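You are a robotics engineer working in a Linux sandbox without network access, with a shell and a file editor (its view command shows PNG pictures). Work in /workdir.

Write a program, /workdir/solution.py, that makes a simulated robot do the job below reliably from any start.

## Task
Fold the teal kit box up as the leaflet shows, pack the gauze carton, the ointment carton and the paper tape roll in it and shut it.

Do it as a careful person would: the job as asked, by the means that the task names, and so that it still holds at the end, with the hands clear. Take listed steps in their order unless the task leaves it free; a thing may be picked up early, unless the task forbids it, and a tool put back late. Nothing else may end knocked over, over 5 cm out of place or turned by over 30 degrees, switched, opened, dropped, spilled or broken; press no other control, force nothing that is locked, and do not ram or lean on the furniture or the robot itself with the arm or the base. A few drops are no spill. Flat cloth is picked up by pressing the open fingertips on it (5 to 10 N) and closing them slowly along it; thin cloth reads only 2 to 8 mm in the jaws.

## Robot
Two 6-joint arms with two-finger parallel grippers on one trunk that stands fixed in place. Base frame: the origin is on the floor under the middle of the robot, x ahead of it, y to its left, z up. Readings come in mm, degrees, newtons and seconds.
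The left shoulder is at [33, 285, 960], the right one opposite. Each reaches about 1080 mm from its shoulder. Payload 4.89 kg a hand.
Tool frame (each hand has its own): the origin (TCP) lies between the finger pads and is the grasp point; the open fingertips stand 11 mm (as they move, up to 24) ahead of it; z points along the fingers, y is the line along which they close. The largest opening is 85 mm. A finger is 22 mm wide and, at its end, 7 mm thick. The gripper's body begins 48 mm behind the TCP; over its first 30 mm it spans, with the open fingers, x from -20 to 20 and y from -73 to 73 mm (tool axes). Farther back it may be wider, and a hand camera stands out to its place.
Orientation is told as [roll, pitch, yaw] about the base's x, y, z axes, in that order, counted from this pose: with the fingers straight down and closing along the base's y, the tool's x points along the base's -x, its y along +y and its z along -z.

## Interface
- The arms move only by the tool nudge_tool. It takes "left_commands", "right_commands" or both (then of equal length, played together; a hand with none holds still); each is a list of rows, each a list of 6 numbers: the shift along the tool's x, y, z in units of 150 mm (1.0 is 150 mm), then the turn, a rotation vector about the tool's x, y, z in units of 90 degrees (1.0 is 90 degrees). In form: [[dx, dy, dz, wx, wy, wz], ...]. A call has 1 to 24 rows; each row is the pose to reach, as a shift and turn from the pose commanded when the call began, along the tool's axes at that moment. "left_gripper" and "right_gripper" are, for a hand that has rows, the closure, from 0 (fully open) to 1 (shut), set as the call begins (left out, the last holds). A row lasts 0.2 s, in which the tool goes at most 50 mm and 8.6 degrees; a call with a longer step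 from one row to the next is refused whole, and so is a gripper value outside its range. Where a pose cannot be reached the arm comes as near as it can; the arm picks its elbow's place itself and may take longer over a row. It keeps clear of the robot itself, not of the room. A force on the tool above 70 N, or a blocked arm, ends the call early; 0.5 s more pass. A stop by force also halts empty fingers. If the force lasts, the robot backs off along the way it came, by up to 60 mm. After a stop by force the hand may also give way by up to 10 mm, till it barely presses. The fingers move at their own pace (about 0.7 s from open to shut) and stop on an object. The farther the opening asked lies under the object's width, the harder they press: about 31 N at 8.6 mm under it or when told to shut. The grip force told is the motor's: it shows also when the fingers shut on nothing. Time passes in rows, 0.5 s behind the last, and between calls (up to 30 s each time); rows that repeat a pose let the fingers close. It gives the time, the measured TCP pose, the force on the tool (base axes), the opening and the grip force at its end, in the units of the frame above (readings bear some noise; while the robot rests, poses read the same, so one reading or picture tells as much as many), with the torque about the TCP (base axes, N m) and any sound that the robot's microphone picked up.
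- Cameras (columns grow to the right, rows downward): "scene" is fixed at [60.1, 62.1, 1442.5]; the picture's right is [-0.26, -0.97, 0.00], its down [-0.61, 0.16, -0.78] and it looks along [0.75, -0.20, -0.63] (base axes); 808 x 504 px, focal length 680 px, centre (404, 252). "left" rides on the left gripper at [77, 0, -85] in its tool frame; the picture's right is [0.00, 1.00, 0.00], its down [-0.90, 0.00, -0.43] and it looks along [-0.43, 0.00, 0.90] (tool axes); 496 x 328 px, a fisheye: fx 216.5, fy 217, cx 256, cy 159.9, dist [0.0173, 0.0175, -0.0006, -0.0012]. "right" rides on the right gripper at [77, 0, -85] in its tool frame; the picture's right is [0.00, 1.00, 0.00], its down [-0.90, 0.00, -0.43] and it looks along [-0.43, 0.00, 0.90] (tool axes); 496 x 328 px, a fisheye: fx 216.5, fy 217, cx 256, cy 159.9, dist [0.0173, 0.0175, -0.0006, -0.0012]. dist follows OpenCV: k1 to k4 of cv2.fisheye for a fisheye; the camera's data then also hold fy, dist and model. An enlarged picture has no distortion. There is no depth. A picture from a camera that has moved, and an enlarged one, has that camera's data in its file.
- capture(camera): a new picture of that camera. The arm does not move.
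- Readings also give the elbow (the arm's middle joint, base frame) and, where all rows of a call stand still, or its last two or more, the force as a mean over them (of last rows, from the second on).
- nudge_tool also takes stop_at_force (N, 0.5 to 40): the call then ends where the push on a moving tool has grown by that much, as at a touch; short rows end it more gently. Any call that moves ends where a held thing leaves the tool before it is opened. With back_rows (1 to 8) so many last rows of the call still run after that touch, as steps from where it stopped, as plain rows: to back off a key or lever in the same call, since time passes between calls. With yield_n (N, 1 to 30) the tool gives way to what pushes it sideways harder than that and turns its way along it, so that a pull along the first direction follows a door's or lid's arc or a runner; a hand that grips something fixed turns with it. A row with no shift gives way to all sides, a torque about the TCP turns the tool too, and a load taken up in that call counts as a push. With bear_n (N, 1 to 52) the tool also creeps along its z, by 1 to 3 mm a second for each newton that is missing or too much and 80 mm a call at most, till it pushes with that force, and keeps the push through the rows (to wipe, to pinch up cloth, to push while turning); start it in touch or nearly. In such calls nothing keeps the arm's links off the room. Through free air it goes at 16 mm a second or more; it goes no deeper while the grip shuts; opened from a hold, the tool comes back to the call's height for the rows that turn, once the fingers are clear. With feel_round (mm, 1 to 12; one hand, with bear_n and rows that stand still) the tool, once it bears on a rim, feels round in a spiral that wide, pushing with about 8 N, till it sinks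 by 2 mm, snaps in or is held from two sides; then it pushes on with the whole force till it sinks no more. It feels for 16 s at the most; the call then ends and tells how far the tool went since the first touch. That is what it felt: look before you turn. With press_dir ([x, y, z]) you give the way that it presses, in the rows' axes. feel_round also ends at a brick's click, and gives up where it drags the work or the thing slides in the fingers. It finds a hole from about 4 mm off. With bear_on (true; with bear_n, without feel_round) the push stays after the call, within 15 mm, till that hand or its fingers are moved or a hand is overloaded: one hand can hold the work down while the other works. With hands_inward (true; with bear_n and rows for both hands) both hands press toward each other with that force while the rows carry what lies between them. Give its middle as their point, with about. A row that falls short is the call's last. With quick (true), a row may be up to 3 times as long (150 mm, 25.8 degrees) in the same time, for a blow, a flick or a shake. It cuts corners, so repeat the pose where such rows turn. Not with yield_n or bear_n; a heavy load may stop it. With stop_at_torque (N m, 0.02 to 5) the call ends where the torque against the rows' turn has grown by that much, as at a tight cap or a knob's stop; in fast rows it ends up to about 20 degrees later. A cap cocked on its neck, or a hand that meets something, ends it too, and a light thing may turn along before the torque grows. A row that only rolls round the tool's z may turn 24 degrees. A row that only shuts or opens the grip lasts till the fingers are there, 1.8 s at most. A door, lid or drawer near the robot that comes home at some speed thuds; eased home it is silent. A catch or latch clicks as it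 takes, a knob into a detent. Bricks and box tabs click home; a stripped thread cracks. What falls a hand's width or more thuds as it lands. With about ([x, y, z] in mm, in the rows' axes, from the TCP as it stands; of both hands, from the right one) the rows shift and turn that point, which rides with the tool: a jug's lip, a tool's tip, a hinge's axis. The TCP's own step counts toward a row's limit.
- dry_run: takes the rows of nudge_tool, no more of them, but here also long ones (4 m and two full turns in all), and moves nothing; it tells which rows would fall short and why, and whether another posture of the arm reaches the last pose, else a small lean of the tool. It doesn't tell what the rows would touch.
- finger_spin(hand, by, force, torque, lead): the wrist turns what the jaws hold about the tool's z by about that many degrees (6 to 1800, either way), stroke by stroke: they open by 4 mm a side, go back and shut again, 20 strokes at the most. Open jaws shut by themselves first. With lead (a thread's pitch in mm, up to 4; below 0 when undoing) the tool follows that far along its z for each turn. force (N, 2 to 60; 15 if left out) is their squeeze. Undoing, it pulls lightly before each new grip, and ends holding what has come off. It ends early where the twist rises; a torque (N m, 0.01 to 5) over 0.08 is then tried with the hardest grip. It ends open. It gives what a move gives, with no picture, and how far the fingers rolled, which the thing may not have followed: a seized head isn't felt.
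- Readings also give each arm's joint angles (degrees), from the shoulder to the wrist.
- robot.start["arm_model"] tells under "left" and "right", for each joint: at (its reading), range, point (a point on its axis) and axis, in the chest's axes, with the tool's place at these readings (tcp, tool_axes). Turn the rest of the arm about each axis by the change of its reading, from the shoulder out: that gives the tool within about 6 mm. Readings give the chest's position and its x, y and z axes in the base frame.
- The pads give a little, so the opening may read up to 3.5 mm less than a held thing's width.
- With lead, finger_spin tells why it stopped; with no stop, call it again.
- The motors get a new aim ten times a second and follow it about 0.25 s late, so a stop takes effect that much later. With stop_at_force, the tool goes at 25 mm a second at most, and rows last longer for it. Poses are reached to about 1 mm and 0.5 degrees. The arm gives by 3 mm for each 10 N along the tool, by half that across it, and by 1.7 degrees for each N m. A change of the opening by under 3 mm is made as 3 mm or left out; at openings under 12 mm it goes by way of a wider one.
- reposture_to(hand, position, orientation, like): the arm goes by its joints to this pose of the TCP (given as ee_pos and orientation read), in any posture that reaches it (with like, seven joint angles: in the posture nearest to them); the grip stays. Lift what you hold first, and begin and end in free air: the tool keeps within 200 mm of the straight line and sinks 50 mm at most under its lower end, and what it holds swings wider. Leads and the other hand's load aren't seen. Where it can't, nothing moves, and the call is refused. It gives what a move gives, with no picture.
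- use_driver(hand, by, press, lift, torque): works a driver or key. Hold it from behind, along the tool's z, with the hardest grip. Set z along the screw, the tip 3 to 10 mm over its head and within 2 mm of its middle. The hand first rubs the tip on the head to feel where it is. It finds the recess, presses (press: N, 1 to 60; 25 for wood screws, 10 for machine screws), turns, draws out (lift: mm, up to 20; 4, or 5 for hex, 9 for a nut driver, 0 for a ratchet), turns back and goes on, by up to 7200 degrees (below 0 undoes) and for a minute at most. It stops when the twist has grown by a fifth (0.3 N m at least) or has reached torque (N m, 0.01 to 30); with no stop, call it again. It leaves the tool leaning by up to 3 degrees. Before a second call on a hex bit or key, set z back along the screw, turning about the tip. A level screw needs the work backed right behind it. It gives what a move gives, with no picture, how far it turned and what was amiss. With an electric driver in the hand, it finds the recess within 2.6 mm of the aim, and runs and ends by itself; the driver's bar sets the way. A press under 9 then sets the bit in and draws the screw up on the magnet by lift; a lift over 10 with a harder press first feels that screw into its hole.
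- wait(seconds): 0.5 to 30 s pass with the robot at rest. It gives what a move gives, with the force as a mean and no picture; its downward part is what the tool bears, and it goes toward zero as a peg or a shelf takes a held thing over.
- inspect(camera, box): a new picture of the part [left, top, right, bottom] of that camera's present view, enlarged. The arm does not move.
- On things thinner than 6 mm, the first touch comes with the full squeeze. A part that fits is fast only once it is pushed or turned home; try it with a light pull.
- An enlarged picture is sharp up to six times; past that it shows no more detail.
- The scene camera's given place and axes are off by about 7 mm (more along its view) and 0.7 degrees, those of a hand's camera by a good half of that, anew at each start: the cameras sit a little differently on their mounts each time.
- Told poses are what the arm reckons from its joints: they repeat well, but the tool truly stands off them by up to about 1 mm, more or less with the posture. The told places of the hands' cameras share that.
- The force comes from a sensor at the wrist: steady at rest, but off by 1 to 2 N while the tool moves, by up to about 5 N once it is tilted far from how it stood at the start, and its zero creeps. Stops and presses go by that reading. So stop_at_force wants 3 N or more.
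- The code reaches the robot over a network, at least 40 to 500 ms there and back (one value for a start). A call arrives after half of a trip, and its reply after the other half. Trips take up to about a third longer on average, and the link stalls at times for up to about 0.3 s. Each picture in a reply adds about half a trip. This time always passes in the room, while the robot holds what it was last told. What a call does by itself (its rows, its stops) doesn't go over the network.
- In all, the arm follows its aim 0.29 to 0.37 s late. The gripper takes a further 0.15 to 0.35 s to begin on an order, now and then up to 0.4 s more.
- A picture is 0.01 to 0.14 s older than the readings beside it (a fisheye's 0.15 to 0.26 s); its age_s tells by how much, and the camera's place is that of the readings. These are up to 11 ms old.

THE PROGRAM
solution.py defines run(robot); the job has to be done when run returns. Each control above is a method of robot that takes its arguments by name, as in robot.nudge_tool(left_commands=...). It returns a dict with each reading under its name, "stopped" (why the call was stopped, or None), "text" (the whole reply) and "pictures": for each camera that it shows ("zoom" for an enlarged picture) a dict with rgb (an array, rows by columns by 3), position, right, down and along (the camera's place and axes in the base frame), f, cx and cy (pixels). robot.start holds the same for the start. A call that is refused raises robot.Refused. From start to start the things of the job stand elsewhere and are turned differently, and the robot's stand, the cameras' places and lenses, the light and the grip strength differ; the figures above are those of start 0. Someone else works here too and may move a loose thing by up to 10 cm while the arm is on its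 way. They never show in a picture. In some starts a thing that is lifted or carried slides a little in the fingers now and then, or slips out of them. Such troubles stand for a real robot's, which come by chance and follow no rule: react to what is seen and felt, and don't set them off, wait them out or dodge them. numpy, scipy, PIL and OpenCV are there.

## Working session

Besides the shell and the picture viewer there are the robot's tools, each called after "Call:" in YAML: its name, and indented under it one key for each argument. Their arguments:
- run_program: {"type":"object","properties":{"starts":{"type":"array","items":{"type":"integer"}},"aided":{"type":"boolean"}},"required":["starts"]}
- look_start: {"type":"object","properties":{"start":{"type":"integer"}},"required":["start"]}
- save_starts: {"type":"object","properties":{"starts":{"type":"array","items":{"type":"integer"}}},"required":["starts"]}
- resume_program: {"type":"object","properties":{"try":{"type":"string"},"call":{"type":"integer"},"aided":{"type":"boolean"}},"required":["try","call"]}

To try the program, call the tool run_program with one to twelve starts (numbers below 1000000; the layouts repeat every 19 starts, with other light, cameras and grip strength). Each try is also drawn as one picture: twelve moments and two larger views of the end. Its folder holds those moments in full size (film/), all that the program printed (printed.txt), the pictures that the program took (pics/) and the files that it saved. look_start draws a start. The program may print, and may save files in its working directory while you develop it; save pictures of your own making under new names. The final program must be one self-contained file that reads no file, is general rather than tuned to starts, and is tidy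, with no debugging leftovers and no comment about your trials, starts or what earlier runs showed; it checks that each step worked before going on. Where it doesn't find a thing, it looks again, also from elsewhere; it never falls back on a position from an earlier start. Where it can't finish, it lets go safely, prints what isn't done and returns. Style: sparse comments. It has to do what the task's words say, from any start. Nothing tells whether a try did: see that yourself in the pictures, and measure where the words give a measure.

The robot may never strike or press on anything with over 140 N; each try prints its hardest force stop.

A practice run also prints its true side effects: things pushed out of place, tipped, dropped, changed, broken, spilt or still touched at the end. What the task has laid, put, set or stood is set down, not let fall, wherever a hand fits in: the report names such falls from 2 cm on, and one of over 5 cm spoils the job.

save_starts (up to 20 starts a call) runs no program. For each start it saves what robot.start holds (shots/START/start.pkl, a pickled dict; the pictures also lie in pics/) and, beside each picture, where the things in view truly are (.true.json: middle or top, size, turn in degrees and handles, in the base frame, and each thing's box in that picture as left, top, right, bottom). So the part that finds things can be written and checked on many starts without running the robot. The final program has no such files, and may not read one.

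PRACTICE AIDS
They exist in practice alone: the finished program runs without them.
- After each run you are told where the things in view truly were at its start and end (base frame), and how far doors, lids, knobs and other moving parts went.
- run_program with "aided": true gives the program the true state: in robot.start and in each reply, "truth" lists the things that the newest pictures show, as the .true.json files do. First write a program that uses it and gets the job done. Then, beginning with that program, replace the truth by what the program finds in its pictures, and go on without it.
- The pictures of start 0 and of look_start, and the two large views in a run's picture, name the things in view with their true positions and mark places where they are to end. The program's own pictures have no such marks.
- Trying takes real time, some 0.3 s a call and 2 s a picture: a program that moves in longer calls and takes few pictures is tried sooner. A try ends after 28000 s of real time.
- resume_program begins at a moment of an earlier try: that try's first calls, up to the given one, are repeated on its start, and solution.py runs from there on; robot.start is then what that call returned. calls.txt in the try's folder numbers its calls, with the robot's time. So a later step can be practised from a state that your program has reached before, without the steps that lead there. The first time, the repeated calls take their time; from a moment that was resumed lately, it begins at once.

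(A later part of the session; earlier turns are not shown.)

```bash
cd /workdir && ls && wc -l sol/*.py && cat sol/p2_arm.py
```

```text
arm.py
dev.py
ed.py
exp
geo.py
kin.py
lg.py
lib0.py
mk.py
mont.py
pics
runs
shots
sol
sol_bak035
sol_bak046
sol_bak051
solution.py
start0
t_cal.py
t_cal2.py
t_dry.py
t_fit.py
t_hist.py
t_it.py
t_ov.py
t_plan.py
t_res.py
t_st.py
t_sv.py
t_why.py
t_x.py
tb.py
   128 sol/d_hooks.py
   196 sol/p1_geom.py
   122 sol/p2_arm.py
   251 sol/p3_view.py
   160 sol/p4_room.py
   249 sol/p5_rig.py
   423 sol/p6_ways.py
   245 sol/p7_bench.py
   568 sol/p8_job.py
  2342 total
# ---------------------------------------------------------------- the arms

ARM_BASE = np.array([60.0, 420.0, 960.0])
MIRROR = {'left': np.array([1.0, 1, 1]), 'right': np.array([1.0, -1, 1])}
UPPER, FORE, OFFSET, LINK, TOOL = 425.0, 392.0, 134.0, 100.0, 242.0
JOINT_LOW = np.array([-100.0, -90, 5, -60, 15, -172])
JOINT_HIGH = np.array([100.0, 108, 160, 268, 165, 172])
WIDEST = 85.0


def dot(a, b):
    return np.einsum('...i,...i', a, b)


def joints(hand, T):
    """Joint angles for tool poses, elbow up; the elbow's angle is negative beyond reach."""
    x, z = T[..., :3, 0] * MIRROR[hand], T[..., :3, 2] * MIRROR[hand]
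    wrist = T[..., :3, 3] * MIRROR[hand] - TOOL * z - ARM_BASE
    pan = np.arctan2(wrist[..., 1], wrist[..., 0]) + np.arcsin(
        OFFSET / np.maximum(OFFSET, np.hypot(wrist[..., 0], wrist[..., 1])))
    out = np.stack([np.cos(pan), np.sin(pan), 0 * pan], -1)
    across = np.cross(Z, out)
    link = unit(np.cross(z, across))
    tip = wrist - LINK * link
    r, h = dot(tip, out), tip[..., 2]
    cos = (r * r + h * h - UPPER ** 2 - FORE ** 2) / (2 * UPPER * FORE)
    elbow = np.arccos(np.clip(cos, -1, 1))
    shoulder = np.arctan2(r, h) - np.arctan2(FORE * np.sin(elbow), UPPER + FORE * np.cos(elbow))
    pitch = np.arctan2(-link[..., 2], dot(link, out))
    return np.degrees(np.stack([
        -pan, shoulder, elbow - np.maximum(cos - 1, 0), shoulder + elbow - pitch,
        np.arccos(np.clip(-dot(z, across), -1, 1)), np.arctan2(dot(x, np.cross(z, link)), -dot(x, link))], -1))


ARM_RADII = np.array([78.0] * 2 + [66.0] * 2 + [52.0] * 4 + [64.0] * 3 + [46.0] * 5 + [46.0] * 8)
SHYNESS = np.r_[[0] * 4, 5, 5, 20, 52, 32, [0] * 9, [2] * 6]  # the robot keeps the other arm that much farther off
FIXED, UPPER_ARM = 2, 11  # this many of the arm's balls cover its base, and reach up to its elbow


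def chain(hand, q):
    """Tool poses for joint angles, and the middles of balls that cover the arm."""
    pan, shoulder, elbow, bend, tilt, spin = np.moveaxis(np.radians(q)[..., None], -2, 0)
    out = np.cos(pan) * X - np.sin(pan) * Y
    across = np.cross(Z, out)
    upper = UPPER * (np.sin(shoulder) * out + np.cos(shoulder) * Z)
    fore = FORE * (np.sin(shoulder + elbow) * out + np.cos(shoulder + elbow) * Z)
    link = np.cos(shoulder + elbow - bend) * out - np.sin(shoulder + elbow - bend) * Z
    z = -across * np.cos(tilt) - np.cross(link, across) * np.sin(tilt)
    x = np.cross(z, link) * np.sin(spin) - link * np.cos(spin)
    end = upper + fore
    wrist = end - OFFSET * across + LINK * link
    balls = ([0 * out + h * Z for h in (-120, 0)] + [-d * across for d in (70, 145)]
             + [t * upper - 138 * across for t in (0.2, 0.4, 0.6, 0.8)] + [upper - d * across for d in (140, 70, 0)]
             + [upper + t * fore - 7 * across for t in (0.2, 0.36, 0.52, 0.68, 0.84)]
             + [end - d * across for d in (-10, 55)] + [wrist - d * link for d in (115, 55)]
             + [wrist + d * z for d in (-15, 25, 65, 105)])
    x, z = x * MIRROR[hand], z * MIRROR[hand]
    T = np.zeros(x.shape[:-1] + (4, 4))
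    T[..., :3, :] = np.stack([x, np.cross(z, x), z, (wrist + ARM_BASE) * MIRROR[hand] + TOOL * z], -1)
    T[..., 3, 3] = 1
    return T, (np.stack(balls, -2) + ARM_BASE) * MIRROR[hand]


def tip_lead(opening):
    """How far the fingertips stand ahead of the TCP."""
    return 24 - 13 * (opening / WIDEST) ** 2


PADS = 12  # this many of the gripper's balls cover the finger pads


def gripper_balls(opening):
    g, t = opening / 2, tip_lead(opening)
    pads = [(x, s * (g + y), t - z, r) for s in (-1, 1) for x in (-6, 6)
            for y, z, r in ((3, 5, 5), (3.5, 17, 5.5), (7, 31, 6.5))]
    links = [(x, s * y, z, 11) for s in (-1, 1) for x in (-9, 9)
             for y, z in ((g + 14, t - 50), (0.6 * g + 38, -46), (0.3 * g + 52, -64), (0.2 * g + 38, -82))]
    body = [(0, 0, -62 + (opening < 20) * 20, 20), (0, 0, -105, 42), (77, 0, -89, 24), (-50, 0, -105, 27)]
    return np.array(pads + links + body, float)


def carried(poses, balls):
    """The middles of balls that ride with the tool."""
    return np.einsum('...ij,kj->...ki', poses[..., :3, :3], balls[:, :3]) + poses[..., None, :3, 3]


def clearance(middles, radii, blocks):
    """How far balls stay from obstacles."""
    least = np.full(middles.shape[:-2], 500.0)
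    for T, half in blocks:
        out = np.abs((middles - T[:3, 3]) @ T[:3, :3]) - half
        beyond = np.maximum(out, 0)
        least = np.minimum(least, (np.sqrt(dot(beyond, beyond)) + np.minimum(out.max(-1), 0) - radii).min(-1))
    return least


def ball_gaps(a, ra, b, rb):
    square = dot(a, a)[..., :, None] + dot(b, b)[..., None, :] - 2 * a @ np.swapaxes(b, -1, -2)
    return (np.sqrt(np.maximum(square, 0)) - ra[:, None] - rb).min((-1, -2))


class Posture:
    """One arm along a path: the balls that cover it, gripper first."""

    def __init__(self, hand, poses, opening, load=()):
        grip = np.array([*gripper_balls(opening), *load])
        self.balls = np.concatenate([carried(poses, grip), chain(hand, joints(hand, poses))[1]], -2)
        self.radii = np.r_[grip[:, 3], ARM_RADII]
        self.shy_radii = np.r_[grip[:, 3], ARM_RADII + SHYNESS]
        self.gripper = len(grip)

    def own_room(self):
        """Clearance of hand and wrist from the own upper arm and from the trunk."""
        moving, upper = np.r_[PADS:self.gripper, -8:0], slice(self.gripper, self.gripper + UPPER_ARM)
        balls, radii = self.balls[..., moving, :], self.radii[moving]
        return np.minimum(ball_gaps(balls, radii, self.balls[..., upper, :], self.radii[upper]),
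                          (balls[..., 0] - radii).min(-1) - 150)

    def room(self, blocks, first=0):
        """Clearance from obstacles, of the moving balls from the given one on."""
        moving = np.r_[first:self.gripper, self.gripper + FIXED:len(self.radii)]
        return clearance(self.balls[..., moving, :], self.radii[moving], blocks)
```

```bash
cd /workdir && cat sol/p5_rig.py
```

```text
# ---------------------------------------------------------------- moving

GRIP_STEP = 3.0  # the fingers close on a carton in steps this small, so as not to dent it
FELT = 3.0  # the least grip force that tells of a thing between them


def rest_pose(hand, blocks):
    """A high pose, as far out of the scene camera's way as the room allows."""
    poses = chain(hand, np.array([(pan, -22.0, 104, 82, 90, 0) for pan in (-20, -10, 0, 10)]))[0]
    return poses[np.minimum(Posture(hand, poses, WIDEST).room(blocks), 60).argmax()]


class Slipped(Failed):
    """A held thing left the fingers."""


class Rig:
    """The robot's controls, in poses of the room."""

    def __init__(self, robot):
        self.robot, self.reading = robot, robot.start
        self.aim = {h: self.pose(h) for h in HANDS}
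        self.target = dict(self.aim)
        self.opening = {h: min(self.width(h), WIDEST) for h in HANDS}
        self.load = {h: () for h in HANDS}
        self.heard, self.trail = '', []
        self.errors = {camera: np.zeros(6) for camera in ('scene', *HANDS)}
        self.first_pose = dict(self.aim)
        self.first_view = {c: self.view(c, robot.start['pictures'].get(c) or robot.capture(camera=c)['pictures'][c])
                           for c in self.errors}

    def pose(self, hand):
        R = Rotation.from_euler('xyz', self.reading[hand + '_orientation'], degrees=True).as_matrix()
        return frame(R @ DOWN, self.reading[hand + '_ee_pos'])

    def force(self, hand):
        return np.array(self.reading[hand + '_force'], float)

    def width(self, hand):
        return self.reading[hand + '_grip_width']

    def squeeze(self, hand):
        return self.reading[hand + '_grip_force']

    def listen(self, reply):
        self.heard += ' '.join(line for line in reply['text'].splitlines() if line.startswith('heard'))
        return reply

    def note(self, reply):
        self.reading = reply
        return self.listen(reply)

    def wait(self, seconds):
        self.note(self.robot.wait(seconds=seconds))

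    def view(self, camera, picture):
        arms = [Posture(h, self.pose(h), min(self.width(h), WIDEST), self.load[h]) for h in HANDS]
        balls = np.vstack([np.c_[arm.balls, arm.radii + 3] for arm in arms])
        return View(camera, picture, self.pose(camera)[:3, :3] if camera in HANDS else np.eye(3), self.errors, balls)

    def look(self, camera, points=None):
        """A picture; with points, enlarged on them, or None where they are out of sight."""
        if points is None:
            return self.view(camera, self.listen(self.robot.capture(camera=camera))['pictures'][camera])
        lens = self.first_view[camera]
        if camera in HANDS:
            points = apply(self.first_pose[camera] @ np.linalg.inv(self.pose(camera)), points)
        pixels = lens.project(points)
        pixels = pixels[lens.inside(pixels)]
        if len(pixels) < 4:
            return None
        size = lens.size
        middle, half = (pixels.max(0) + pixels.min(0)) / 2, np.ptp(pixels, axis=0) / 2 + 12
        if (half > 0.36 * size).any():
            return self.look(camera)
        half = size * max((half / size).max(), 0.125)
        middle = np.clip(middle, half, size - half)
        reply = self.robot.inspect(camera=camera, box=[int(v) for v in (*(middle - half), *(middle + half))])
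        return self.view(camera, self.listen(reply)['pictures']['zoom'])

    def rows(self, keys, step, turn):
        """Key poses of both hands, filled in so that no step is too long, each with its key's number."""
        rows, last = [], self.aim
        for number, key in enumerate(keys):
            count = max(1, *(int(np.ceil(np.max(np.divide(gap(last[h], key[h]), (step, turn))))) for h in HANDS))
            rows += [(number, {h: blend(last[h], key[h], (k + 1) / count) for h in HANDS}) for k in range(count)]
            last = key
        return rows

    def move(self, paths, step=10.0, turn=6.0, rest=0, grip=None, most=36.0, **options):
        """Takes the hands through their poses together, with no more than the most force; a hand without a path
        keeps its target. Tells whether it ended at a touch."""
        paths = {h: np.reshape(paths.get(h, self.target[h]), (-1, 4, 4)) for h in HANDS}
        keys = [{h: p[min(k, len(p) - 1)] for h, p in paths.items()} for k in range(max(map(len, paths.values())) + rest)]
        self.target = dict(keys[-1])
        passed = [dict(self.aim)]
        self.trail.append((passed, {h: self.opening[h] for h in grip or ()}))
        self.opening.update(grip or {})
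        grips = {h + '_gripper': float(1 - opening / WIDEST) for h, opening in (grip or {}).items()}
        rows, stops = self.rows(keys, step, turn), 0
        while rows:
            part, rows = rows[:24], rows[24:]
            commands = {}
            for h in HANDS:
                steps = [np.linalg.inv(self.aim[h]) @ row[h] for _, row in part]
                commands[h + '_commands'] = [[*(S[:3, 3] / 150), *(rotvec(S[:3, :3]) / 90)] for S in steps]
            stop = self.note(self.robot.nudge_tool(**commands, **grips, **options))['stopped']
            self.aim, grips = dict(part[-1][1]), {}
            if not stop:
                passed += [row for _, row in part]
                self.settle([h for h in HANDS if f'{h} hand out of reach' in self.reading['text']])
                if max(np.linalg.norm(self.force(h)) for h in HANDS) > most:
                    self.target = dict(self.aim)
                    raise Failed('a hand met something hard')
                continue
            done = min(int(re.search(r'row (\d+)|$', stop).group(1) or 1), len(part))
            self.aim = {h: self.pose(h) for h in HANDS}
            off = [sum(sum(gap(row[h], self.aim[h])) for h in HANDS) for _, row in part[:done]]
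            passed += [row for _, row in part[:np.argmin(off)]]
            stops += 1
            if 'left the tool' in stop and not any(map(len, self.load.values())) and stops < 5:
                rows = self.rows(keys[part[done - 1][0]:], step, turn)
                continue
            self.target = dict(self.aim)
            if 'as was asked' in stop:
                return True
            raise (Slipped if 'left the tool' in stop else Failed)(stop.split(';')[0])
        return False

    def draw_back(self):
        """Undoes all moves since the empty hands were last in free air; a held thing goes back to its place."""
        trail = self.trail[::-1]
        try:
            for passed, openings in trail:
                self.move({h: [row[h] for row in passed[::-1]] for h in HANDS}, step=25, turn=8, rest=1, most=np.inf)
                for hand, opening in openings.items():
                    self.load[hand] = self.load[hand] if opening <= self.opening[hand] else ()
                    self.grip(hand, opening)
        finally:
            self.trail = []

    def grip(self, hand, opening):
        if abs(opening - self.opening[hand]) > 0.5:
            self.move({}, rest=4, grip={hand: opening})

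    def check_grip(self, hand):
        """The fingers close a little further before they count as empty."""
        if self.squeeze(hand) < FELT:
            self.grip(hand, self.opening[hand] - GRIP_STEP)
            self.trail.pop()
        if self.squeeze(hand) < FELT:
            raise Slipped('the fingers are empty')

    def settle(self, hands):
        """In free air, or where an arm has fallen short, the measured pose is what counts as commanded."""
        for hand in hands:
            distance, angle = gap(self.aim[hand], self.pose(hand))
            self.aim[hand] = self.pose(hand)
            if distance > 15 or angle > 6:
                self.target = dict(self.aim)
                raise Failed(f'the {hand} hand did not get to its place')

    def posture(self, hand, poses=None):
        return Posture(hand, self.target[hand] if poses is None else poses, self.opening[hand], self.load[hand])

    def route(self, hand, start, goal, other, blocks):
        """A path from pose to pose, straight or by the joints, that keeps clear of the blocks and the other arm."""
        other = self.posture(OTHER[hand], other)

        def room(poses):
            arm = self.posture(hand, poses)
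            return np.minimum(np.minimum(arm.room(blocks), arm.own_room()),
                              ball_gaps(arm.balls, arm.shy_radii, other.balls, other.shy_radii) - 10)

        first, last = room(np.array([start, goal]))
        for poses in trial_paths(hand, start, goal) if last > -3 else ():
            away = np.linalg.norm(poses[:, None, :3, 3] - [start[:3, 3], goal[:3, 3]], axis=-1)
            if (room(poses) >= np.minimum(22, ([first - 4, last - 4] + 0.15 * away).min(1))).all():
                return thinned(poses)
        return None

    def travel(self, goals, blocks, openings=None, step=48):
        """Brings the hands to their goals, one after the other; one that is in the way goes to rest first."""
        empty = not any(map(len, self.load.values()))
        for hand, opening in (openings or {}).items():
            self.grip(hand, min(opening, self.opening[hand]))
        for hand in HANDS:
            idle, other = hand not in goals, OTHER[hand]
            if idle and other in goals:
                arms = self.posture(hand), self.posture(other, goals[other])
                if ball_gaps(arms[0].balls, arms[0].radii, arms[1].balls, arms[1].radii) < 130:
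                    goals = goals | {hand: rest_pose(hand, blocks)}
        goals = [(h, T) for h, T in goals.items() if max(gap(self.target[h], T)) > 0.5]
        asides = [[]] + [[(h, rest_pose(h, blocks))] for h in HANDS]
        asides += [asides[1] + asides[2], asides[2] + asides[1]]
        named = dict(goals)
        for aside, order in itertools.product(asides, itertools.permutations(goals)):
            poses, legs = dict(self.target), []
            for hand, goal in aside + list(order):
                path = self.route(hand, poses[hand], goal, poses[OTHER[hand]], blocks)
                if path is None:
                    break
                poses[hand] = goal
                legs.append((hand, path))
            else:
                for hand, path in legs:
                    self.trail = [] if empty else self.trail
                    self.move({hand: path}, step=step, turn=8.4, rest=2)
                    self.settle([hand])
                for hand, opening in (openings or {}).items():
                    self.grip(hand, opening)
                self.trail = [] if empty else self.trail
                return
        raise NoWay(f"no free way for the {' and '.join(named)} hand")


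def trial_paths(hand, start, goal):
    """Paths within the joints' ranges, the plainest first."""
    ends = joints(hand, np.array([start, goal]))
    low, high = np.minimum(JOINT_LOW, ends.min(0)) - 2, np.maximum(JOINT_HIGH, ends.max(0)) + 2
    count = int(np.max(np.divide(gap(start, goal), (12, 3)))) + 2
    straight = np.array([blend(start, goal, t) for t in np.linspace(0, 1, count)])
    q = joints(hand, straight)
    if ((q > low) & (q < high)).all() and np.abs(np.diff(q, axis=0)).max() < 8:
        yield straight[1:]
    random = np.random.default_rng(0)
    lifts = sorted(itertools.product((0, 50, 110, 190), repeat=2), key=sum)
    for k in range(120):
        up = lifts[k] if k < len(lifts) else lifts[random.integers(len(lifts))]
        lifted = joints(hand, np.array([shifted(start, up[0] * Z), shifted(goal, up[1] * Z)]))
        lifted[:, 2] = np.maximum(lifted[:, 2], np.minimum(ends[:, 2], 15))
        via = [] if k < len(lifts) else [lifted.mean(0) + random.normal([0, -10, -5, -10, 0, 0], 15)]
        stations = np.array([ends[0], lifted[0], *via, lifted[1], ends[1]])
        if ((stations > low) & (stations < high)).all():
            yield chain(hand, np.vstack([
                np.linspace(a, b, int(np.max(np.abs(b - a) * [1, 1, 1, 0.6, 0.6, 0.3]) / 1.5) + 2)[1:]
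                for a, b in zip(stations, stations[1:])]))[0]


def thinned(poses):
    """As few of the poses as keep each step within one row."""
    kept = [poses[0]]
    for pose, following in zip(poses, poses[1:]):
        distance, angle = gap(kept[-1], following)
        if distance > 42 or angle > 8:
            kept.append(pose)
    return np.array(kept + [poses[-1]])
```

```bash
cd /workdir && cat sol/p8_job.py
```

```text
# ---------------------------------------------------------------- the job

# How far a crease is bent at first, and the least angle at which it should come to rest.
BENDS = {'far side': 160, 'near side': 157, 'far wing': 172, 'near wing': 169, 'flap': 112, 'front': 90, 'top': 97, 'back': 90}
EAR_BEND = 156
ENOUGH = {'side': 84, 'ear': 87, 'front': 35, 'top': 35, 'back': 20, 'wing': 89, 'flap': 50}
SPRING = 0.6  # the share of a bend that stays after it has been held for a while
EARS = ('far front ear', 'near front ear', 'far back ear', 'near back ear')
TRAY_STEPS = ('far side', 'near side', *EARS, 'front', 'top', 'inner')
LID_STEPS = ('back', 'far wing', 'near wing', 'flap')
STEPS = (*TRAY_STEPS, *LID_STEPS, 'lid')
AT_REST = {'side': 90, 'ear': 93, 'front': 45, 'top': 58, 'inner': 97, 'back': 34, 'wing': 98, 'flap': 60, 'lid': 92}
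LID_FLAT = {'back': 4, 'lid': 0}
SPRUNG = [dict(front=front, top=top, inner=share * top)
          for front in (0, 15, 28, 40, 46, 52) for top in (0, 20, 40, 58, 75) for share in (0.1, 0.5, 0.9)]
AJAR = [dict(back=back, lid=lid, flap=60) for back in range(4, 90, 7) for lid in range(0, 90, 7) if lid < back + 25]
TRAY_PLACES = {
    GAUZE: [(x, y, 2 * SKIN, yaw, 0) for x in (-38, -30) for y in (-20, -10) for yaw in range(0, 360, 90)],
    OINTMENT: [(x, y, 2 * SKIN, yaw, abs(x) / 20) for x in (-22, -8, 8, 22) for y in (44, 48) for yaw in (0, 180)],
    TAPE: [(x, y, 2 * SKIN, yaw, 0) for x in (32, 40, 48) for y in (-26, -18, -10) for yaw in range(0, 360, 30)],
}


def kind(name):
    return name.split()[-1]


def ways_for(name, angles, bend=None):
    """The ways of the working and of the helping hand for the step that folds this panel."""
    bend = bend or BENDS.get(name, EAR_BEND)
    x, y = np.sign(PANELS[name].corners[0, :2])
    if name == 'lid':
        return shut_ways(angles), guide_ways(angles)
    if name != 'back':
        angles = angles | {'back': 0, 'lid': 0}
    if name in ('top', 'inner'):
        holding = press_ways(on_card((0, 25, 0), (0, 42, 1)), swept(angles | {'top': 80}, 'front', 90))
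        return top_ways(angles) if name == 'top' else roll_ways(angles), holding
    if kind(name) in ('side', 'wing'):
        y = 0 if kind(name) == 'side' else 204
        worker = flip_ways(angles, name, bend, y)
        if x < 0 and angles[name] < 45:
            return worker, seesaw_ways(angles, name, bend, y)
        spots = (0, y, 0), (-20 * x, y, 1)
    elif kind(name) == 'ear':
        worker, spots = ear_ways(angles, name, bend), ((-10 * x, -20 * y, 0), (-35 * x, -35 * y, 1.5))
    else:
        worker = lift_ways(angles, name, bend)
        spots = ((0, 215, 0), (-10, 190, 1)) if name == 'flap' else ((10, 5 * y, 0), (0, -22 * y, 1))
    return worker, press_ways(on_card(*spots), swept(angles, name, bend))


def after(name, angle=None):
    """How the hinges that a step moves stand after it, when its panel comes to rest at this or the usual angle."""
    angle = AT_REST[kind(name)] if angle is None else angle
    pushed_back = min(0, 3.3 * (83 - angle))
    more = {'side': dict.fromkeys(family(name)[1:], pushed_back),
            'top': {'front': 52, 'inner': 14},
            'inner': dict.fromkeys(('front', 'near side', 'far side', *EARS[:2]), 90) | {'top': 83},
            'lid': {'back': 88, 'flap': 87}}
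    return {name: angle} | more.get(kind(name), {})


class Job(Bench):
    def __init__(self, robot):
        super().__init__(robot)
        self.stations, self.coming = {}, []
        self.bends = BENDS | dict.fromkeys(EARS, EAR_BEND)

    def station(self, along, direction):
        """The box's pose at a place along the table's edge, with its lid away from the robot or toward it."""
        return self.table @ frame(np.diag([1, direction, 1]), (-EDGE, along, 0))

    def direction(self, T):
        return np.sign(T[:3, 1] @ self.table[:3, 1])

    def along(self, T):
        return apply(np.linalg.inv(self.table), T[:3, 3])[1]

    def places(self):
        return np.arange(self.ends[0] + 100, self.ends[1] - 180, 22.0)

    def step_costs(self, name, angles, direction):
        """How hard a step is at and around each of the places."""
        ways, walls, places = ways_for(name, angles), self.walls()[:4], self.places()
        costs = np.full(len(places), NEVER)
        for k, along in enumerate(places):
            T = self.station(along, direction)
            low, high = np.sort(apply(np.linalg.inv(self.table) @ T, [-177 * Y, 300 * Y])[:, 1])
            if low > self.ends[0] - 50 and high < self.ends[1] - 15:
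                costs[k] = choose(T, walls, *ways, keep=40)[0] + 2 * len(self.in_the_way([T]))
        if costs.min() >= NEVER:
            raise NoWay(f'no place on the table suits the step for the {name}')
        padded = np.pad(np.minimum(costs, costs.min() + 100), 1, constant_values=costs.min() + 100)
        return np.convolve(padded, [0.3, 0.4, 0.3], 'valid') + NEVER * (costs >= NEVER)

    def plan_stations(self):
        """For each step, the place along the edge where the arms do it easily, with few moves in between."""
        places = self.places()
        moving = 14 * (places[:, None] != places) + np.abs(places[:, None] - places) / 60
        totals, angles, choices = np.abs(places - self.along(self.box.T)) / 60, Box(np.eye(4)).angles, []
        for name in STEPS:
            direction = self.direction(self.box.T) if name in TRAY_STEPS else 1
            choices.append((name, direction, (totals + moving).argmin(1)))
            totals = (totals + moving).min(1) + self.step_costs(name, angles, direction)
            angles = angles | after(name) | (LID_FLAT if name in LID_STEPS else {})
        best = totals.argmin()
        for name, direction, came_from in reversed(choices):
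            self.stations[name], best = self.station(places[best], direction), came_from[best]
        stops = [self.box.T] + [self.stations[name] for name in STEPS]
        self.coming = [T for start, goal in zip(stops, stops[1:]) if not np.allclose(start, goal)
                       for T in self.way_between(start, goal)]

    def change_station(self, name):
        """Picks another place for a step that the arms cannot do where the box is."""
        direction, away = self.direction(self.stations[name]), np.abs(self.places() - self.along(self.box.T))
        costs = self.step_costs(name, self.box.angles, direction) + away / 60 + 30 * (away < 30)
        self.stations[name] = self.station(self.places()[costs.argmin()], direction)

    def way_between(self, start, goal):
        """The box's poses from one place to another; it turns round with its lid toward the leaflet."""
        inverse, middle = np.linalg.inv(self.table), 113 * Y
        first, last = inverse @ start, inverse @ goal
        turn = wrap(heading(first[:3, 1]) - heading(last[:3, 1]) - 60) + 60
        inward = apply(inverse, self.leaflet[:3, 3])[0] + 235 + EDGE
        poses = []
        for t in np.linspace(0, 1, 8 + int(abs(turn) / 10))[1:]:
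            bulge = np.sin(np.radians((1 - t) * turn)) - (1 - t) * np.sin(np.radians(turn))
            place = (1 - t) * apply(first, middle) + t * apply(last, middle) + inward * bulge * X
            poses.append(self.table @ frame(rot((1 - t) * turn * Z) @ last[:3, :3], place) @ frame(p=-middle))
        return poses

    def room_at(self, points, poses):
        """How far points of the table stay from the flat blank at these poses."""
        return clearance(np.asarray(points)[:, None], np.zeros(1), [b for T in poses for b in moved_blocks(T, card({}))])

    def in_the_way(self, poses, margin=30.0):
        inside = self.lying_on('base') if self.is_rolled() else ()
        return [name for name, pose in self.seen().items() if name not in inside
                and self.room_at(apply(pose, item_balls(name)[:, :3] * [1, 1, 0]), poses).min() < 10 + margin]

    def clear_way(self, poses):
        """Sets aside the items that the box would meet at these poses."""
        for name in self.in_the_way(poses, margin=15):
            self.sight(name)
            if name in self.in_the_way(poses, margin=15):
                self.shift_item(name, self.free_places(name, poses + self.coming))

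    def is_at(self, goal, across, along):
        """Whether the box is that near to this pose, across the table's edge and along it."""
        marks = [(0, -130, 0), (0, 290, 0)]
        off = (apply(self.box.T, marks) - apply(goal, marks)) @ self.table[:3, :2]
        return (np.abs(off) < (across, along)).all()

    def slide(self, goal):
        """Brings the box to this pose, unless it is near enough."""
        if np.linalg.det(goal @ self.box.T) < 0:
            self.box = self.box.mirrored()
        if self.is_at(goal, 7, 16):
            return
        for _ in range(12):
            poses = self.way_between(self.box.T, goal)
            self.clear_way(poses)
            if self.is_rolled():
                self.carry(poses)
            else:
                self.drag(goal)
            if self.is_at(goal, 4.5, 12):
                return
        raise Failed('the box could not be slid to its place')

    def drag(self, goal):
        """Slides the blank toward this pose with a finger on its base and one on its lid."""
        distance, angle = gap(self.box.T, goal)
        share = min(1.1, 110 / max(distance, 1), 22 / max(angle, 1))
        strokes = [blend(np.eye(4), np.linalg.inv(self.box.T) @ goal, t * share) for t in np.linspace(0, 1, 6)[1:]]
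        ways = []
        for y, inward in ((-40, 40), (232, -40)):
            spots = [(x, y + d, abs(x) / 15 + abs(d) / 15) for x in (0, -35, -70) for d in (0, inward)
                     if apply(np.linalg.inv(self.table) @ self.box.T, (x, y + d, 0))[0] < -20]
            if not spots:
                raise NoWay('the blank hangs too far over the edge')
            ways.append(press_ways(on_card(*spots[:2]), card(self.box.angles), strokes=strokes))
        first, first_stages, second, second_stages = self.approach(*ways)
        stages = {first: first_stages, second: second_stages}
        depths = self.press({h: s[1][0] for h, s in stages.items()}, force=10)
        self.rig.move({h: [shifted(pose, -depths[h] * Z) for pose in s[2]] for h, s in stages.items()}, step=8, rest=2)
        self.lift_off(HANDS)
        self.update(self.box.T @ blend(np.eye(4), strokes[-1], 0.9))
        self.locate()

    def carry(self, poses):
        """Slides the tray by its front wall through these poses, or through the first of them that are in reach."""
        rig = self.rig
        for count in (len(poses), len(poses) * 2 // 3, len(poses) // 3):
            motions = [np.linalg.inv(self.box.T) @ T for T in poses[:count]]
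            ways = carry_ways(motions)
            if choose(self.box.T, self.walls(), ways)[1]:
                break
        hand, (_, down, way) = self.approach(ways)
        rig.move({hand: down}, step=14, rest=2)
        rig.grip(hand, 4)
        rig.move({hand: way}, step=12, turn=4, rest=2)
        rig.grip(hand, 35)
        self.lift_off([hand])
        self.update(self.box.T @ motions[-1])
        self.locate()

    def stands(self, name):
        angles = self.box.angles
        return angles[name] + (angles['inner'] if name == 'top' else 0) >= ENOUGH[kind(name)]

    def crease(self, name):
        """Bends a panel past its angle and holds it there, so that it springs back to where it should stand."""
        if not self.stands(name):
            self.fold(name, self.bends[name], hold=10)
            missing = AT_REST[kind(name)] - self.box.angles[name]
            if 0 < missing < 20:
                self.bends[name] = min(self.bends[name] + min(missing / SPRING, 8), 174)
        return self.stands(name)

    def raise_wall(self, name):
        if not self.stands(name):
            self.fold(name, self.bends[name])
        return self.stands(name)

    def fold(self, name, bend, hold=0):
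        """One hand holds the box down while the other bends a panel and lets it go again."""
        rig, angles = self.rig, self.box.angles
        ways = ways_for(name, angles, bend)
        worker, (_, outside, start, up, back, out), helper, stages = self.approach(*ways)
        hinges = [*after(name), 'back'] if name in LID_STEPS else list(after(name))
        guesses = [after(name, a) for a in np.arange(angles[name], AT_REST[kind(name)] + 12, 4)]
        self.doubts = hinges, SPRUNG if name in family('front') else guesses
        if ways[1].opening:
            _, down, tilted, flat, off = stages
            rig.move({helper: down}, rest=1)
            rig.move({helper: tilted, worker: outside}, turn=3, rest=1)
            rig.move({worker: start}, step=8, rest=1)
            rig.move({helper: flat}, turn=3, rest=1)
        else:
            self.press({helper: stages[1][0]})
            rig.move({worker: outside}, step=18, rest=1)
            rig.move({worker: start})
            off = stages[0]
        rig.move({worker: up}, step=6, rest=1)
        if hold:
            rig.wait(hold)
        rig.move({worker: back})
        rig.move({worker: out}, step=15)
        rig.move({helper: off}, step=15, rest=2)
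        rig.trail = []
        self.update(self.box.T, after(name))
        self.locate()

    def lay_lid_flat(self):
        """The wings and the flap can only be worked on a lid that lies on the table."""
        if self.lid_height() > 22:
            holding = press_ways(on_card((0, -10, 0), (0, 15, 1)), card(self.box.angles))
            worker, (above, down), helper, stages = self.approach(lower_ways(self.box.angles), holding)
            self.doubts = ['back', 'lid'], sweep('back', range(0, 41, 4))
            self.press({helper: stages[1][0]})
            self.rig.move({worker: [*down, shifted(down[-1], -2 * Z)]}, step=8, rest=1)
            self.rig.wait(8)
            self.rig.move({worker: above}, step=15)
            self.lift_off([helper])
            self.update(self.box.T, LID_FLAT)
            self.locate()
        return self.lid_height() < 30

    def lid_height(self):
        return apply(panel_frame('lid', self.box.angles), 204 * Y)[2]

    def roll_over(self):
        """Rolls the inner wall over the ears and presses its tabs into their slots."""
        rig = self.rig
        if not (self.stands('front') and self.stands('top')):
            self.fold_panel('front')
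            self.fold_panel('top')
            self.slide(self.stations['inner'])
        if not self.is_rolled():
            worker, (_, upright, down, out), helper, stages = self.approach(*ways_for('inner', self.box.angles))
            self.doubts = ['front'], [*SPRUNG, after('inner')]
            self.press({helper: stages[1][0]})
            rig.move({worker: upright[0]}, step=18, rest=1)
            rig.move({worker: upright}, step=6)
            for pose, (opening, _, _) in zip(down, ROLL_ARC):
                rig.move({worker: pose}, step=3, rest=1 if opening > 20 else 3, grip={worker: opening})
            rig.move({worker: out[0]}, rest=3, grip={worker: 30})
            rig.move({worker: out})
            rig.move({helper: stages[0]}, step=15, rest=2)
            rig.trail = []
            self.update(self.box.T, after('inner'))
            self.locate()
        for x, force in ((0, 18), (-45, 22), (20, 26), (0, 34)):
            if self.is_rolled() and rig.heard.count('click') < 2:
                hand, (_, touch, _) = self.approach(press_ways([(x, -70.5, WALL_TOP, 0)], card(self.box.angles), most=8))
                self.doubts = (), SPRUNG
                self.press({hand: touch[0]}, force)
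                self.lift_off([hand])
                self.locate()
        return self.is_rolled()

    def is_rolled(self):
        return self.box.angles['front'] > 80 and self.box.angles['inner'] > 70

    def free_places(self, name, poses):
        """Places on the table, in its axes, that are well clear of the box at these poses and of the other things."""
        spots = grid(np.arange(-470, -50, 30), np.arange(self.ends[0] + 70, self.ends[1] - 70, 30), [0])
        points = apply(self.table, spots)
        reach = np.min([np.linalg.norm((points - ARM_BASE * MIRROR[h])[:, :2], axis=1) for h in HANDS], 0)
        room = np.minimum(self.room_at(points, poses) - 30,
                          clearance(points[:, None] + 5 * Z, np.zeros(1), self.walls(but=name))) - SIZES[name][0] / 2
        costs = (strain(room - 10, 70) + np.maximum(reach - 780, 0) / 10
                 + np.linalg.norm(points - self.items[name][:3, 3], axis=1) / 100)
        if costs.min() >= NEVER:
            raise NoWay(f'there is no free place for the {name}')
        return [(*spots[k], yaw, costs[k]) for k in np.argsort(costs)[:16] if costs[k] < NEVER for yaw in range(0, 360, 30)]

    def plan_shift(self, name, T, places, blocks):
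        """The easiest way to take an item to one of the places: its grasp, the hand, and the two parts of the move.
        None where it cannot be grasped at all."""
        pose, walls, best, reached = self.items[name], self.walls(but=name), (NEVER, None), False
        tall = higher_than(8, moved_blocks(np.linalg.inv(pose) @ self.box.T, card(self.box.angles, WALLS)))
        for grasp in grasps(name):
            cost = abs(grasp.lean) / 8
            if cost >= best[0]:
                continue
            take, put = grasp.taking(tall), grasp.putting(places, blocks)
            for hand in HANDS:
                taken = choose(pose, walls, take, hands=[hand])
                placed = choose(T, walls[:4] if blocks else walls, put, hands=[hand]) if taken[1] else taken
                total, reached = cost + taken[0] + placed[0], reached or taken[1]
                if total < best[0]:
                    best = total, (grasp, hand, (take, taken[2]), (put, placed[2]))
        if reached and best[1] is None:
            raise NoWay(f'the arms cannot bring the {name} there')
        return best[1]

    def draw_near(self, name):
        """Drags an item that cannot be grasped where it lies some way toward a free place."""
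        rig, place = self.rig, self.items[name][:3, 3]
        way = apply(self.table, self.free_places(name, [self.box.T])[0][:3]) - place
        way = unit(way * [1, 1, 0]) * np.clip(np.linalg.norm(way), 40, 110)
        T = frame(rot(heading(place - ARM_BASE * [1, np.sign(place[1]), 1]) * Z), place)
        ways = pull_ways(name, way @ T[:3, :3])
        _, hand, choice, _ = choose(T, self.walls(but=name), ways)
        if hand is None or name in self.lying_on(*FLOORS):
            raise NoWay(f'the {name} is out of reach')
        above, touch, along = (in_room(T, stage)[0] for stage in ways.make(*choice))
        rig.travel({hand: above}, self.obstacles(), {hand: 0})
        depth = self.press({hand: touch}, force=7)[hand]
        rig.move({hand: shifted(along, -depth * Z)}, step=6, rest=1)
        self.lift_off([hand])
        self.items[name] = shifted(self.items[name], way)
        self.sight(name)

    def shift_item(self, name, places, blocks=()):
        """Picks an item up and sets it down at one of the places (x, y, z, yaw, cost). These are in the table's axes,
        or in the box's where there are blocks to keep clear of."""
        rig = self.rig

        def axes():
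            return self.box.T if blocks else self.table

        for _ in range(6):
            plan = self.plan_shift(name, axes(), places, blocks)
            if plan is None:
                self.draw_near(name)
                continue
            grasp, hand, (take, taking), (put, putting) = plan
            before = self.items[name]
            rig.travel({hand: in_room(before, take.make(*taking)[0][0])}, self.obstacles(), {hand: take.opening})
            arrived = rig.target[hand]
            self.sight(name)
            if max(gap(before, self.items[name])) > 12 or max(gap(arrived, rig.target[hand])) > 1:
                continue
            before, (above, down, up) = self.items[name], put.make(*putting)
            try:
                self.take(hand, grasp, *(in_room(before, stage) for stage in take.make(*taking)[1:]))
                self.items[name] = None
                rig.travel({hand: in_room(axes(), above[0])}, self.obstacles(), step=25)
                if blocks:
                    self.confirm()
                    rig.travel({hand: in_room(axes(), above[0])}, self.obstacles(), step=25)
                self.put(hand, grasp, in_room(axes(), down), in_room(axes(), up))
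            except Slipped:
                self.items[name] = frame(before[:3, :3], [*rig.pose(hand)[:2, 3], before[2, 3]])
                rig.load[hand] = ()
                rig.grip(hand, max(rig.opening[hand], grasp.width + 8))
                self.lift_off([hand])
                self.locate()
                self.sight(name)
                continue
            except Failed:
                self.items[name] = before
                raise
            self.items[name] = in_room(axes(), frame(rot(putting[3] * Z), putting[:3]))
            self.locate()
            return self.sight(name)
        raise Failed(f'the {name} could not be moved')

    def take(self, hand, grasp, down, up):
        rig = self.rig
        rig.move({hand: down[:2]}, step=15, rest=1)
        if rig.move({hand: down[2]}, step=5, stop_at_force=6):
            raise Slipped('the fingers met something on their way down')
        for opening in np.arange(grasp.width + 5.5, grasp.width - 10, -GRIP_STEP):
            rig.grip(hand, opening)
            if rig.squeeze(hand) > FELT and opening < grasp.width:
                break
        rig.load[hand] = grasp.load
        rig.move({hand: up}, step=10, rest=2)
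        rig.check_grip(hand)

    def put(self, hand, grasp, down, up):
        rig = self.rig
        rig.check_grip(hand)
        if not rig.move({hand: down[1]}, step=5, stop_at_force=6):
            rig.move({hand: shifted(down[2], -1.5 * Z)}, step=2.5, stop_at_force=4)
        if rig.pose(hand)[2, 3] > down[2][2, 3] + 14:
            raise Failed(f'the {grasp.name} met something on its way down')
        rig.load[hand] = ()
        rig.grip(hand, grasp.width + 8)
        rig.trail = []
        rig.move({hand: up}, step=12, rest=2)
        rig.trail = []

    def packed(self, name):
        """Whether an item lies in the tray, clear of the places that the lid's wings and flap will take."""
        rim = apply(np.linalg.inv(self.box.T) @ self.items[name], item_balls(name)[:, :3])
        return (np.abs(rim[:, 0]).max() + 10 < 80) and rim[:, 1].min() - 10 > -58 and rim[:, 1].max() + 10 < 72

    def pack(self, name):
        if self.items[name] is None:
            self.sight(name)
        if not self.packed(name):
            others = [item_block(n, np.linalg.inv(self.box.T) @ pose, 1) for n, pose in self.seen().items() if n != name]
            blocks = others + card(self.box.angles, WALLS)
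            try:
                self.shift_item(name, TRAY_PLACES[name], blocks)
            except NoWay:
                self.rig.draw_back()
                lid = [(x, 190, 2 * SKIN, yaw, 0) for x in (-20, 0, 20) for yaw in range(0, 360, 30)]
                self.shift_item(name, lid, blocks)
        return self.packed(name)

    def shut(self):
        rig = self.rig
        ways = ways_for('lid', self.box.angles)
        pusher, (_, under, up, over, flap_in, home, out), guide, (_, hold, leaning, upright, off) = self.approach(*ways)
        self.doubts = ['lid', 'back'], AJAR
        depth = self.press({guide: hold[0]})[guide]
        leaning, upright = ([shifted(pose, -depth * Z) for pose in stage] for stage in (leaning, upright))
        rig.move({pusher: under[0]}, step=18, rest=1)
        rig.move({pusher: under[1]})
        rig.move({pusher: up}, step=12)
        rig.move({pusher: over, guide: leaning}, rest=1)
        rig.move({pusher: flap_in, guide: upright}, step=4, turn=3, rest=1)
        rig.move({guide: off}, step=6)
        rig.move({pusher: home}, step=4, rest=2)
        rig.move({pusher: out}, step=6, rest=2)
        rig.trail = []
        self.update(self.box.T, after('lid'))
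        self.locate()
        return self.is_shut()

    def is_shut(self):
        return self.box.angles['back'] > 82 and self.box.angles['back'] + self.box.angles['lid'] > 176

    def push_in(self):
        """Pushes the shut box all the way onto the table."""
        distance = self.overhang() + 25
        if distance > 15:
            hand, (_, down, way, off) = self.approach(push_ways(distance))
            self.rig.move({hand: down}, step=15, rest=1)
            self.rig.move({hand: way}, step=6, rest=1)
            self.rig.move({hand: off})
            self.lift_off([hand])
            self.update(self.box.T @ frame(p=-distance * X))
            self.doubts = ['lid'], sweep('lid', range(50, 86, 7))
            self.locate()
        return self.overhang() < 0

    def overhang(self):
        return apply(np.linalg.inv(self.table), self.box.corners(['base']))[:, 0].max()

    def persist(self, action, *names, station=None):
        """Tries a step till it has worked. After trouble the hands draw back and the box is looked for again."""
        trouble, self.shunned = None, []
        for _ in range(6):
            try:
                self.chosen = []
                if trouble:
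                    self.rig.draw_back()
                    self.locate()
                if station and isinstance(trouble, NoWay):
                    self.change_station(station)
                trouble = None
                if station:
                    self.slide(self.stations[station])
                if action(*names):
                    return
            except Failed as error:
                trouble = error
                self.shunned += self.chosen
                self.note_trouble(error)
        raise trouble or Failed('it did not come out as it should')

    def note_trouble(self, error):
        pass

    def prepare(self):
        self.survey()
        self.plan_stations()
        self.persist(lambda: self.clear_way(self.coming) or True)

    def fold_panel(self, name):
        if name == 'inner':
            self.persist(self.roll_over, station=name)
        elif name in ('front', 'top', 'back'):
            self.persist(self.raise_wall, name, station=name)
        else:
            self.persist(self.crease, name, station=name)
        if name in LID_STEPS:
            self.persist(self.lay_lid_flat)

    def put_in(self, name):
        self.persist(self.pack, name, station='lid')

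    def close(self):
        for name in SIZES:
            self.sight(name)
            self.put_in(name)
        if not all(map(self.packed, SIZES)):
            raise Failed('not all items lie in the tray')
        self.persist(self.shut, station='lid')
        self.persist(self.push_in)
        if not self.is_shut():
            raise Failed('the lid has come up again')

    def let_go(self):
        """Takes both hands well clear of the box."""
        self.rig.draw_back()
        if self.leaflet is not None:
            self.park(HANDS)


def run(robot):
    job = Job(robot)
    steps = [('finding the things', job.prepare)]
    steps += [(f'folding the {name} panel', job.fold_panel, name) for name in STEPS[:-1]]
    steps += [(f'packing the {name}', job.put_in, name) for name in SIZES]
    steps += [('shutting the box', job.close)]
    try:
        while steps:
            _, action, *names = steps[0]
            action(*names)
            steps.pop(0)
        print('The box is folded, packed and shut.')
    except (Failed, robot.Refused) as trouble:
        print(f"Stopped: {trouble}. Not done: {', '.join(step[0] for step in steps)}.")
    try:
        job.let_go()
    except (Failed, robot.Refused) as trouble:
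        print(f'The hands could not go to rest: {trouble}.')
```

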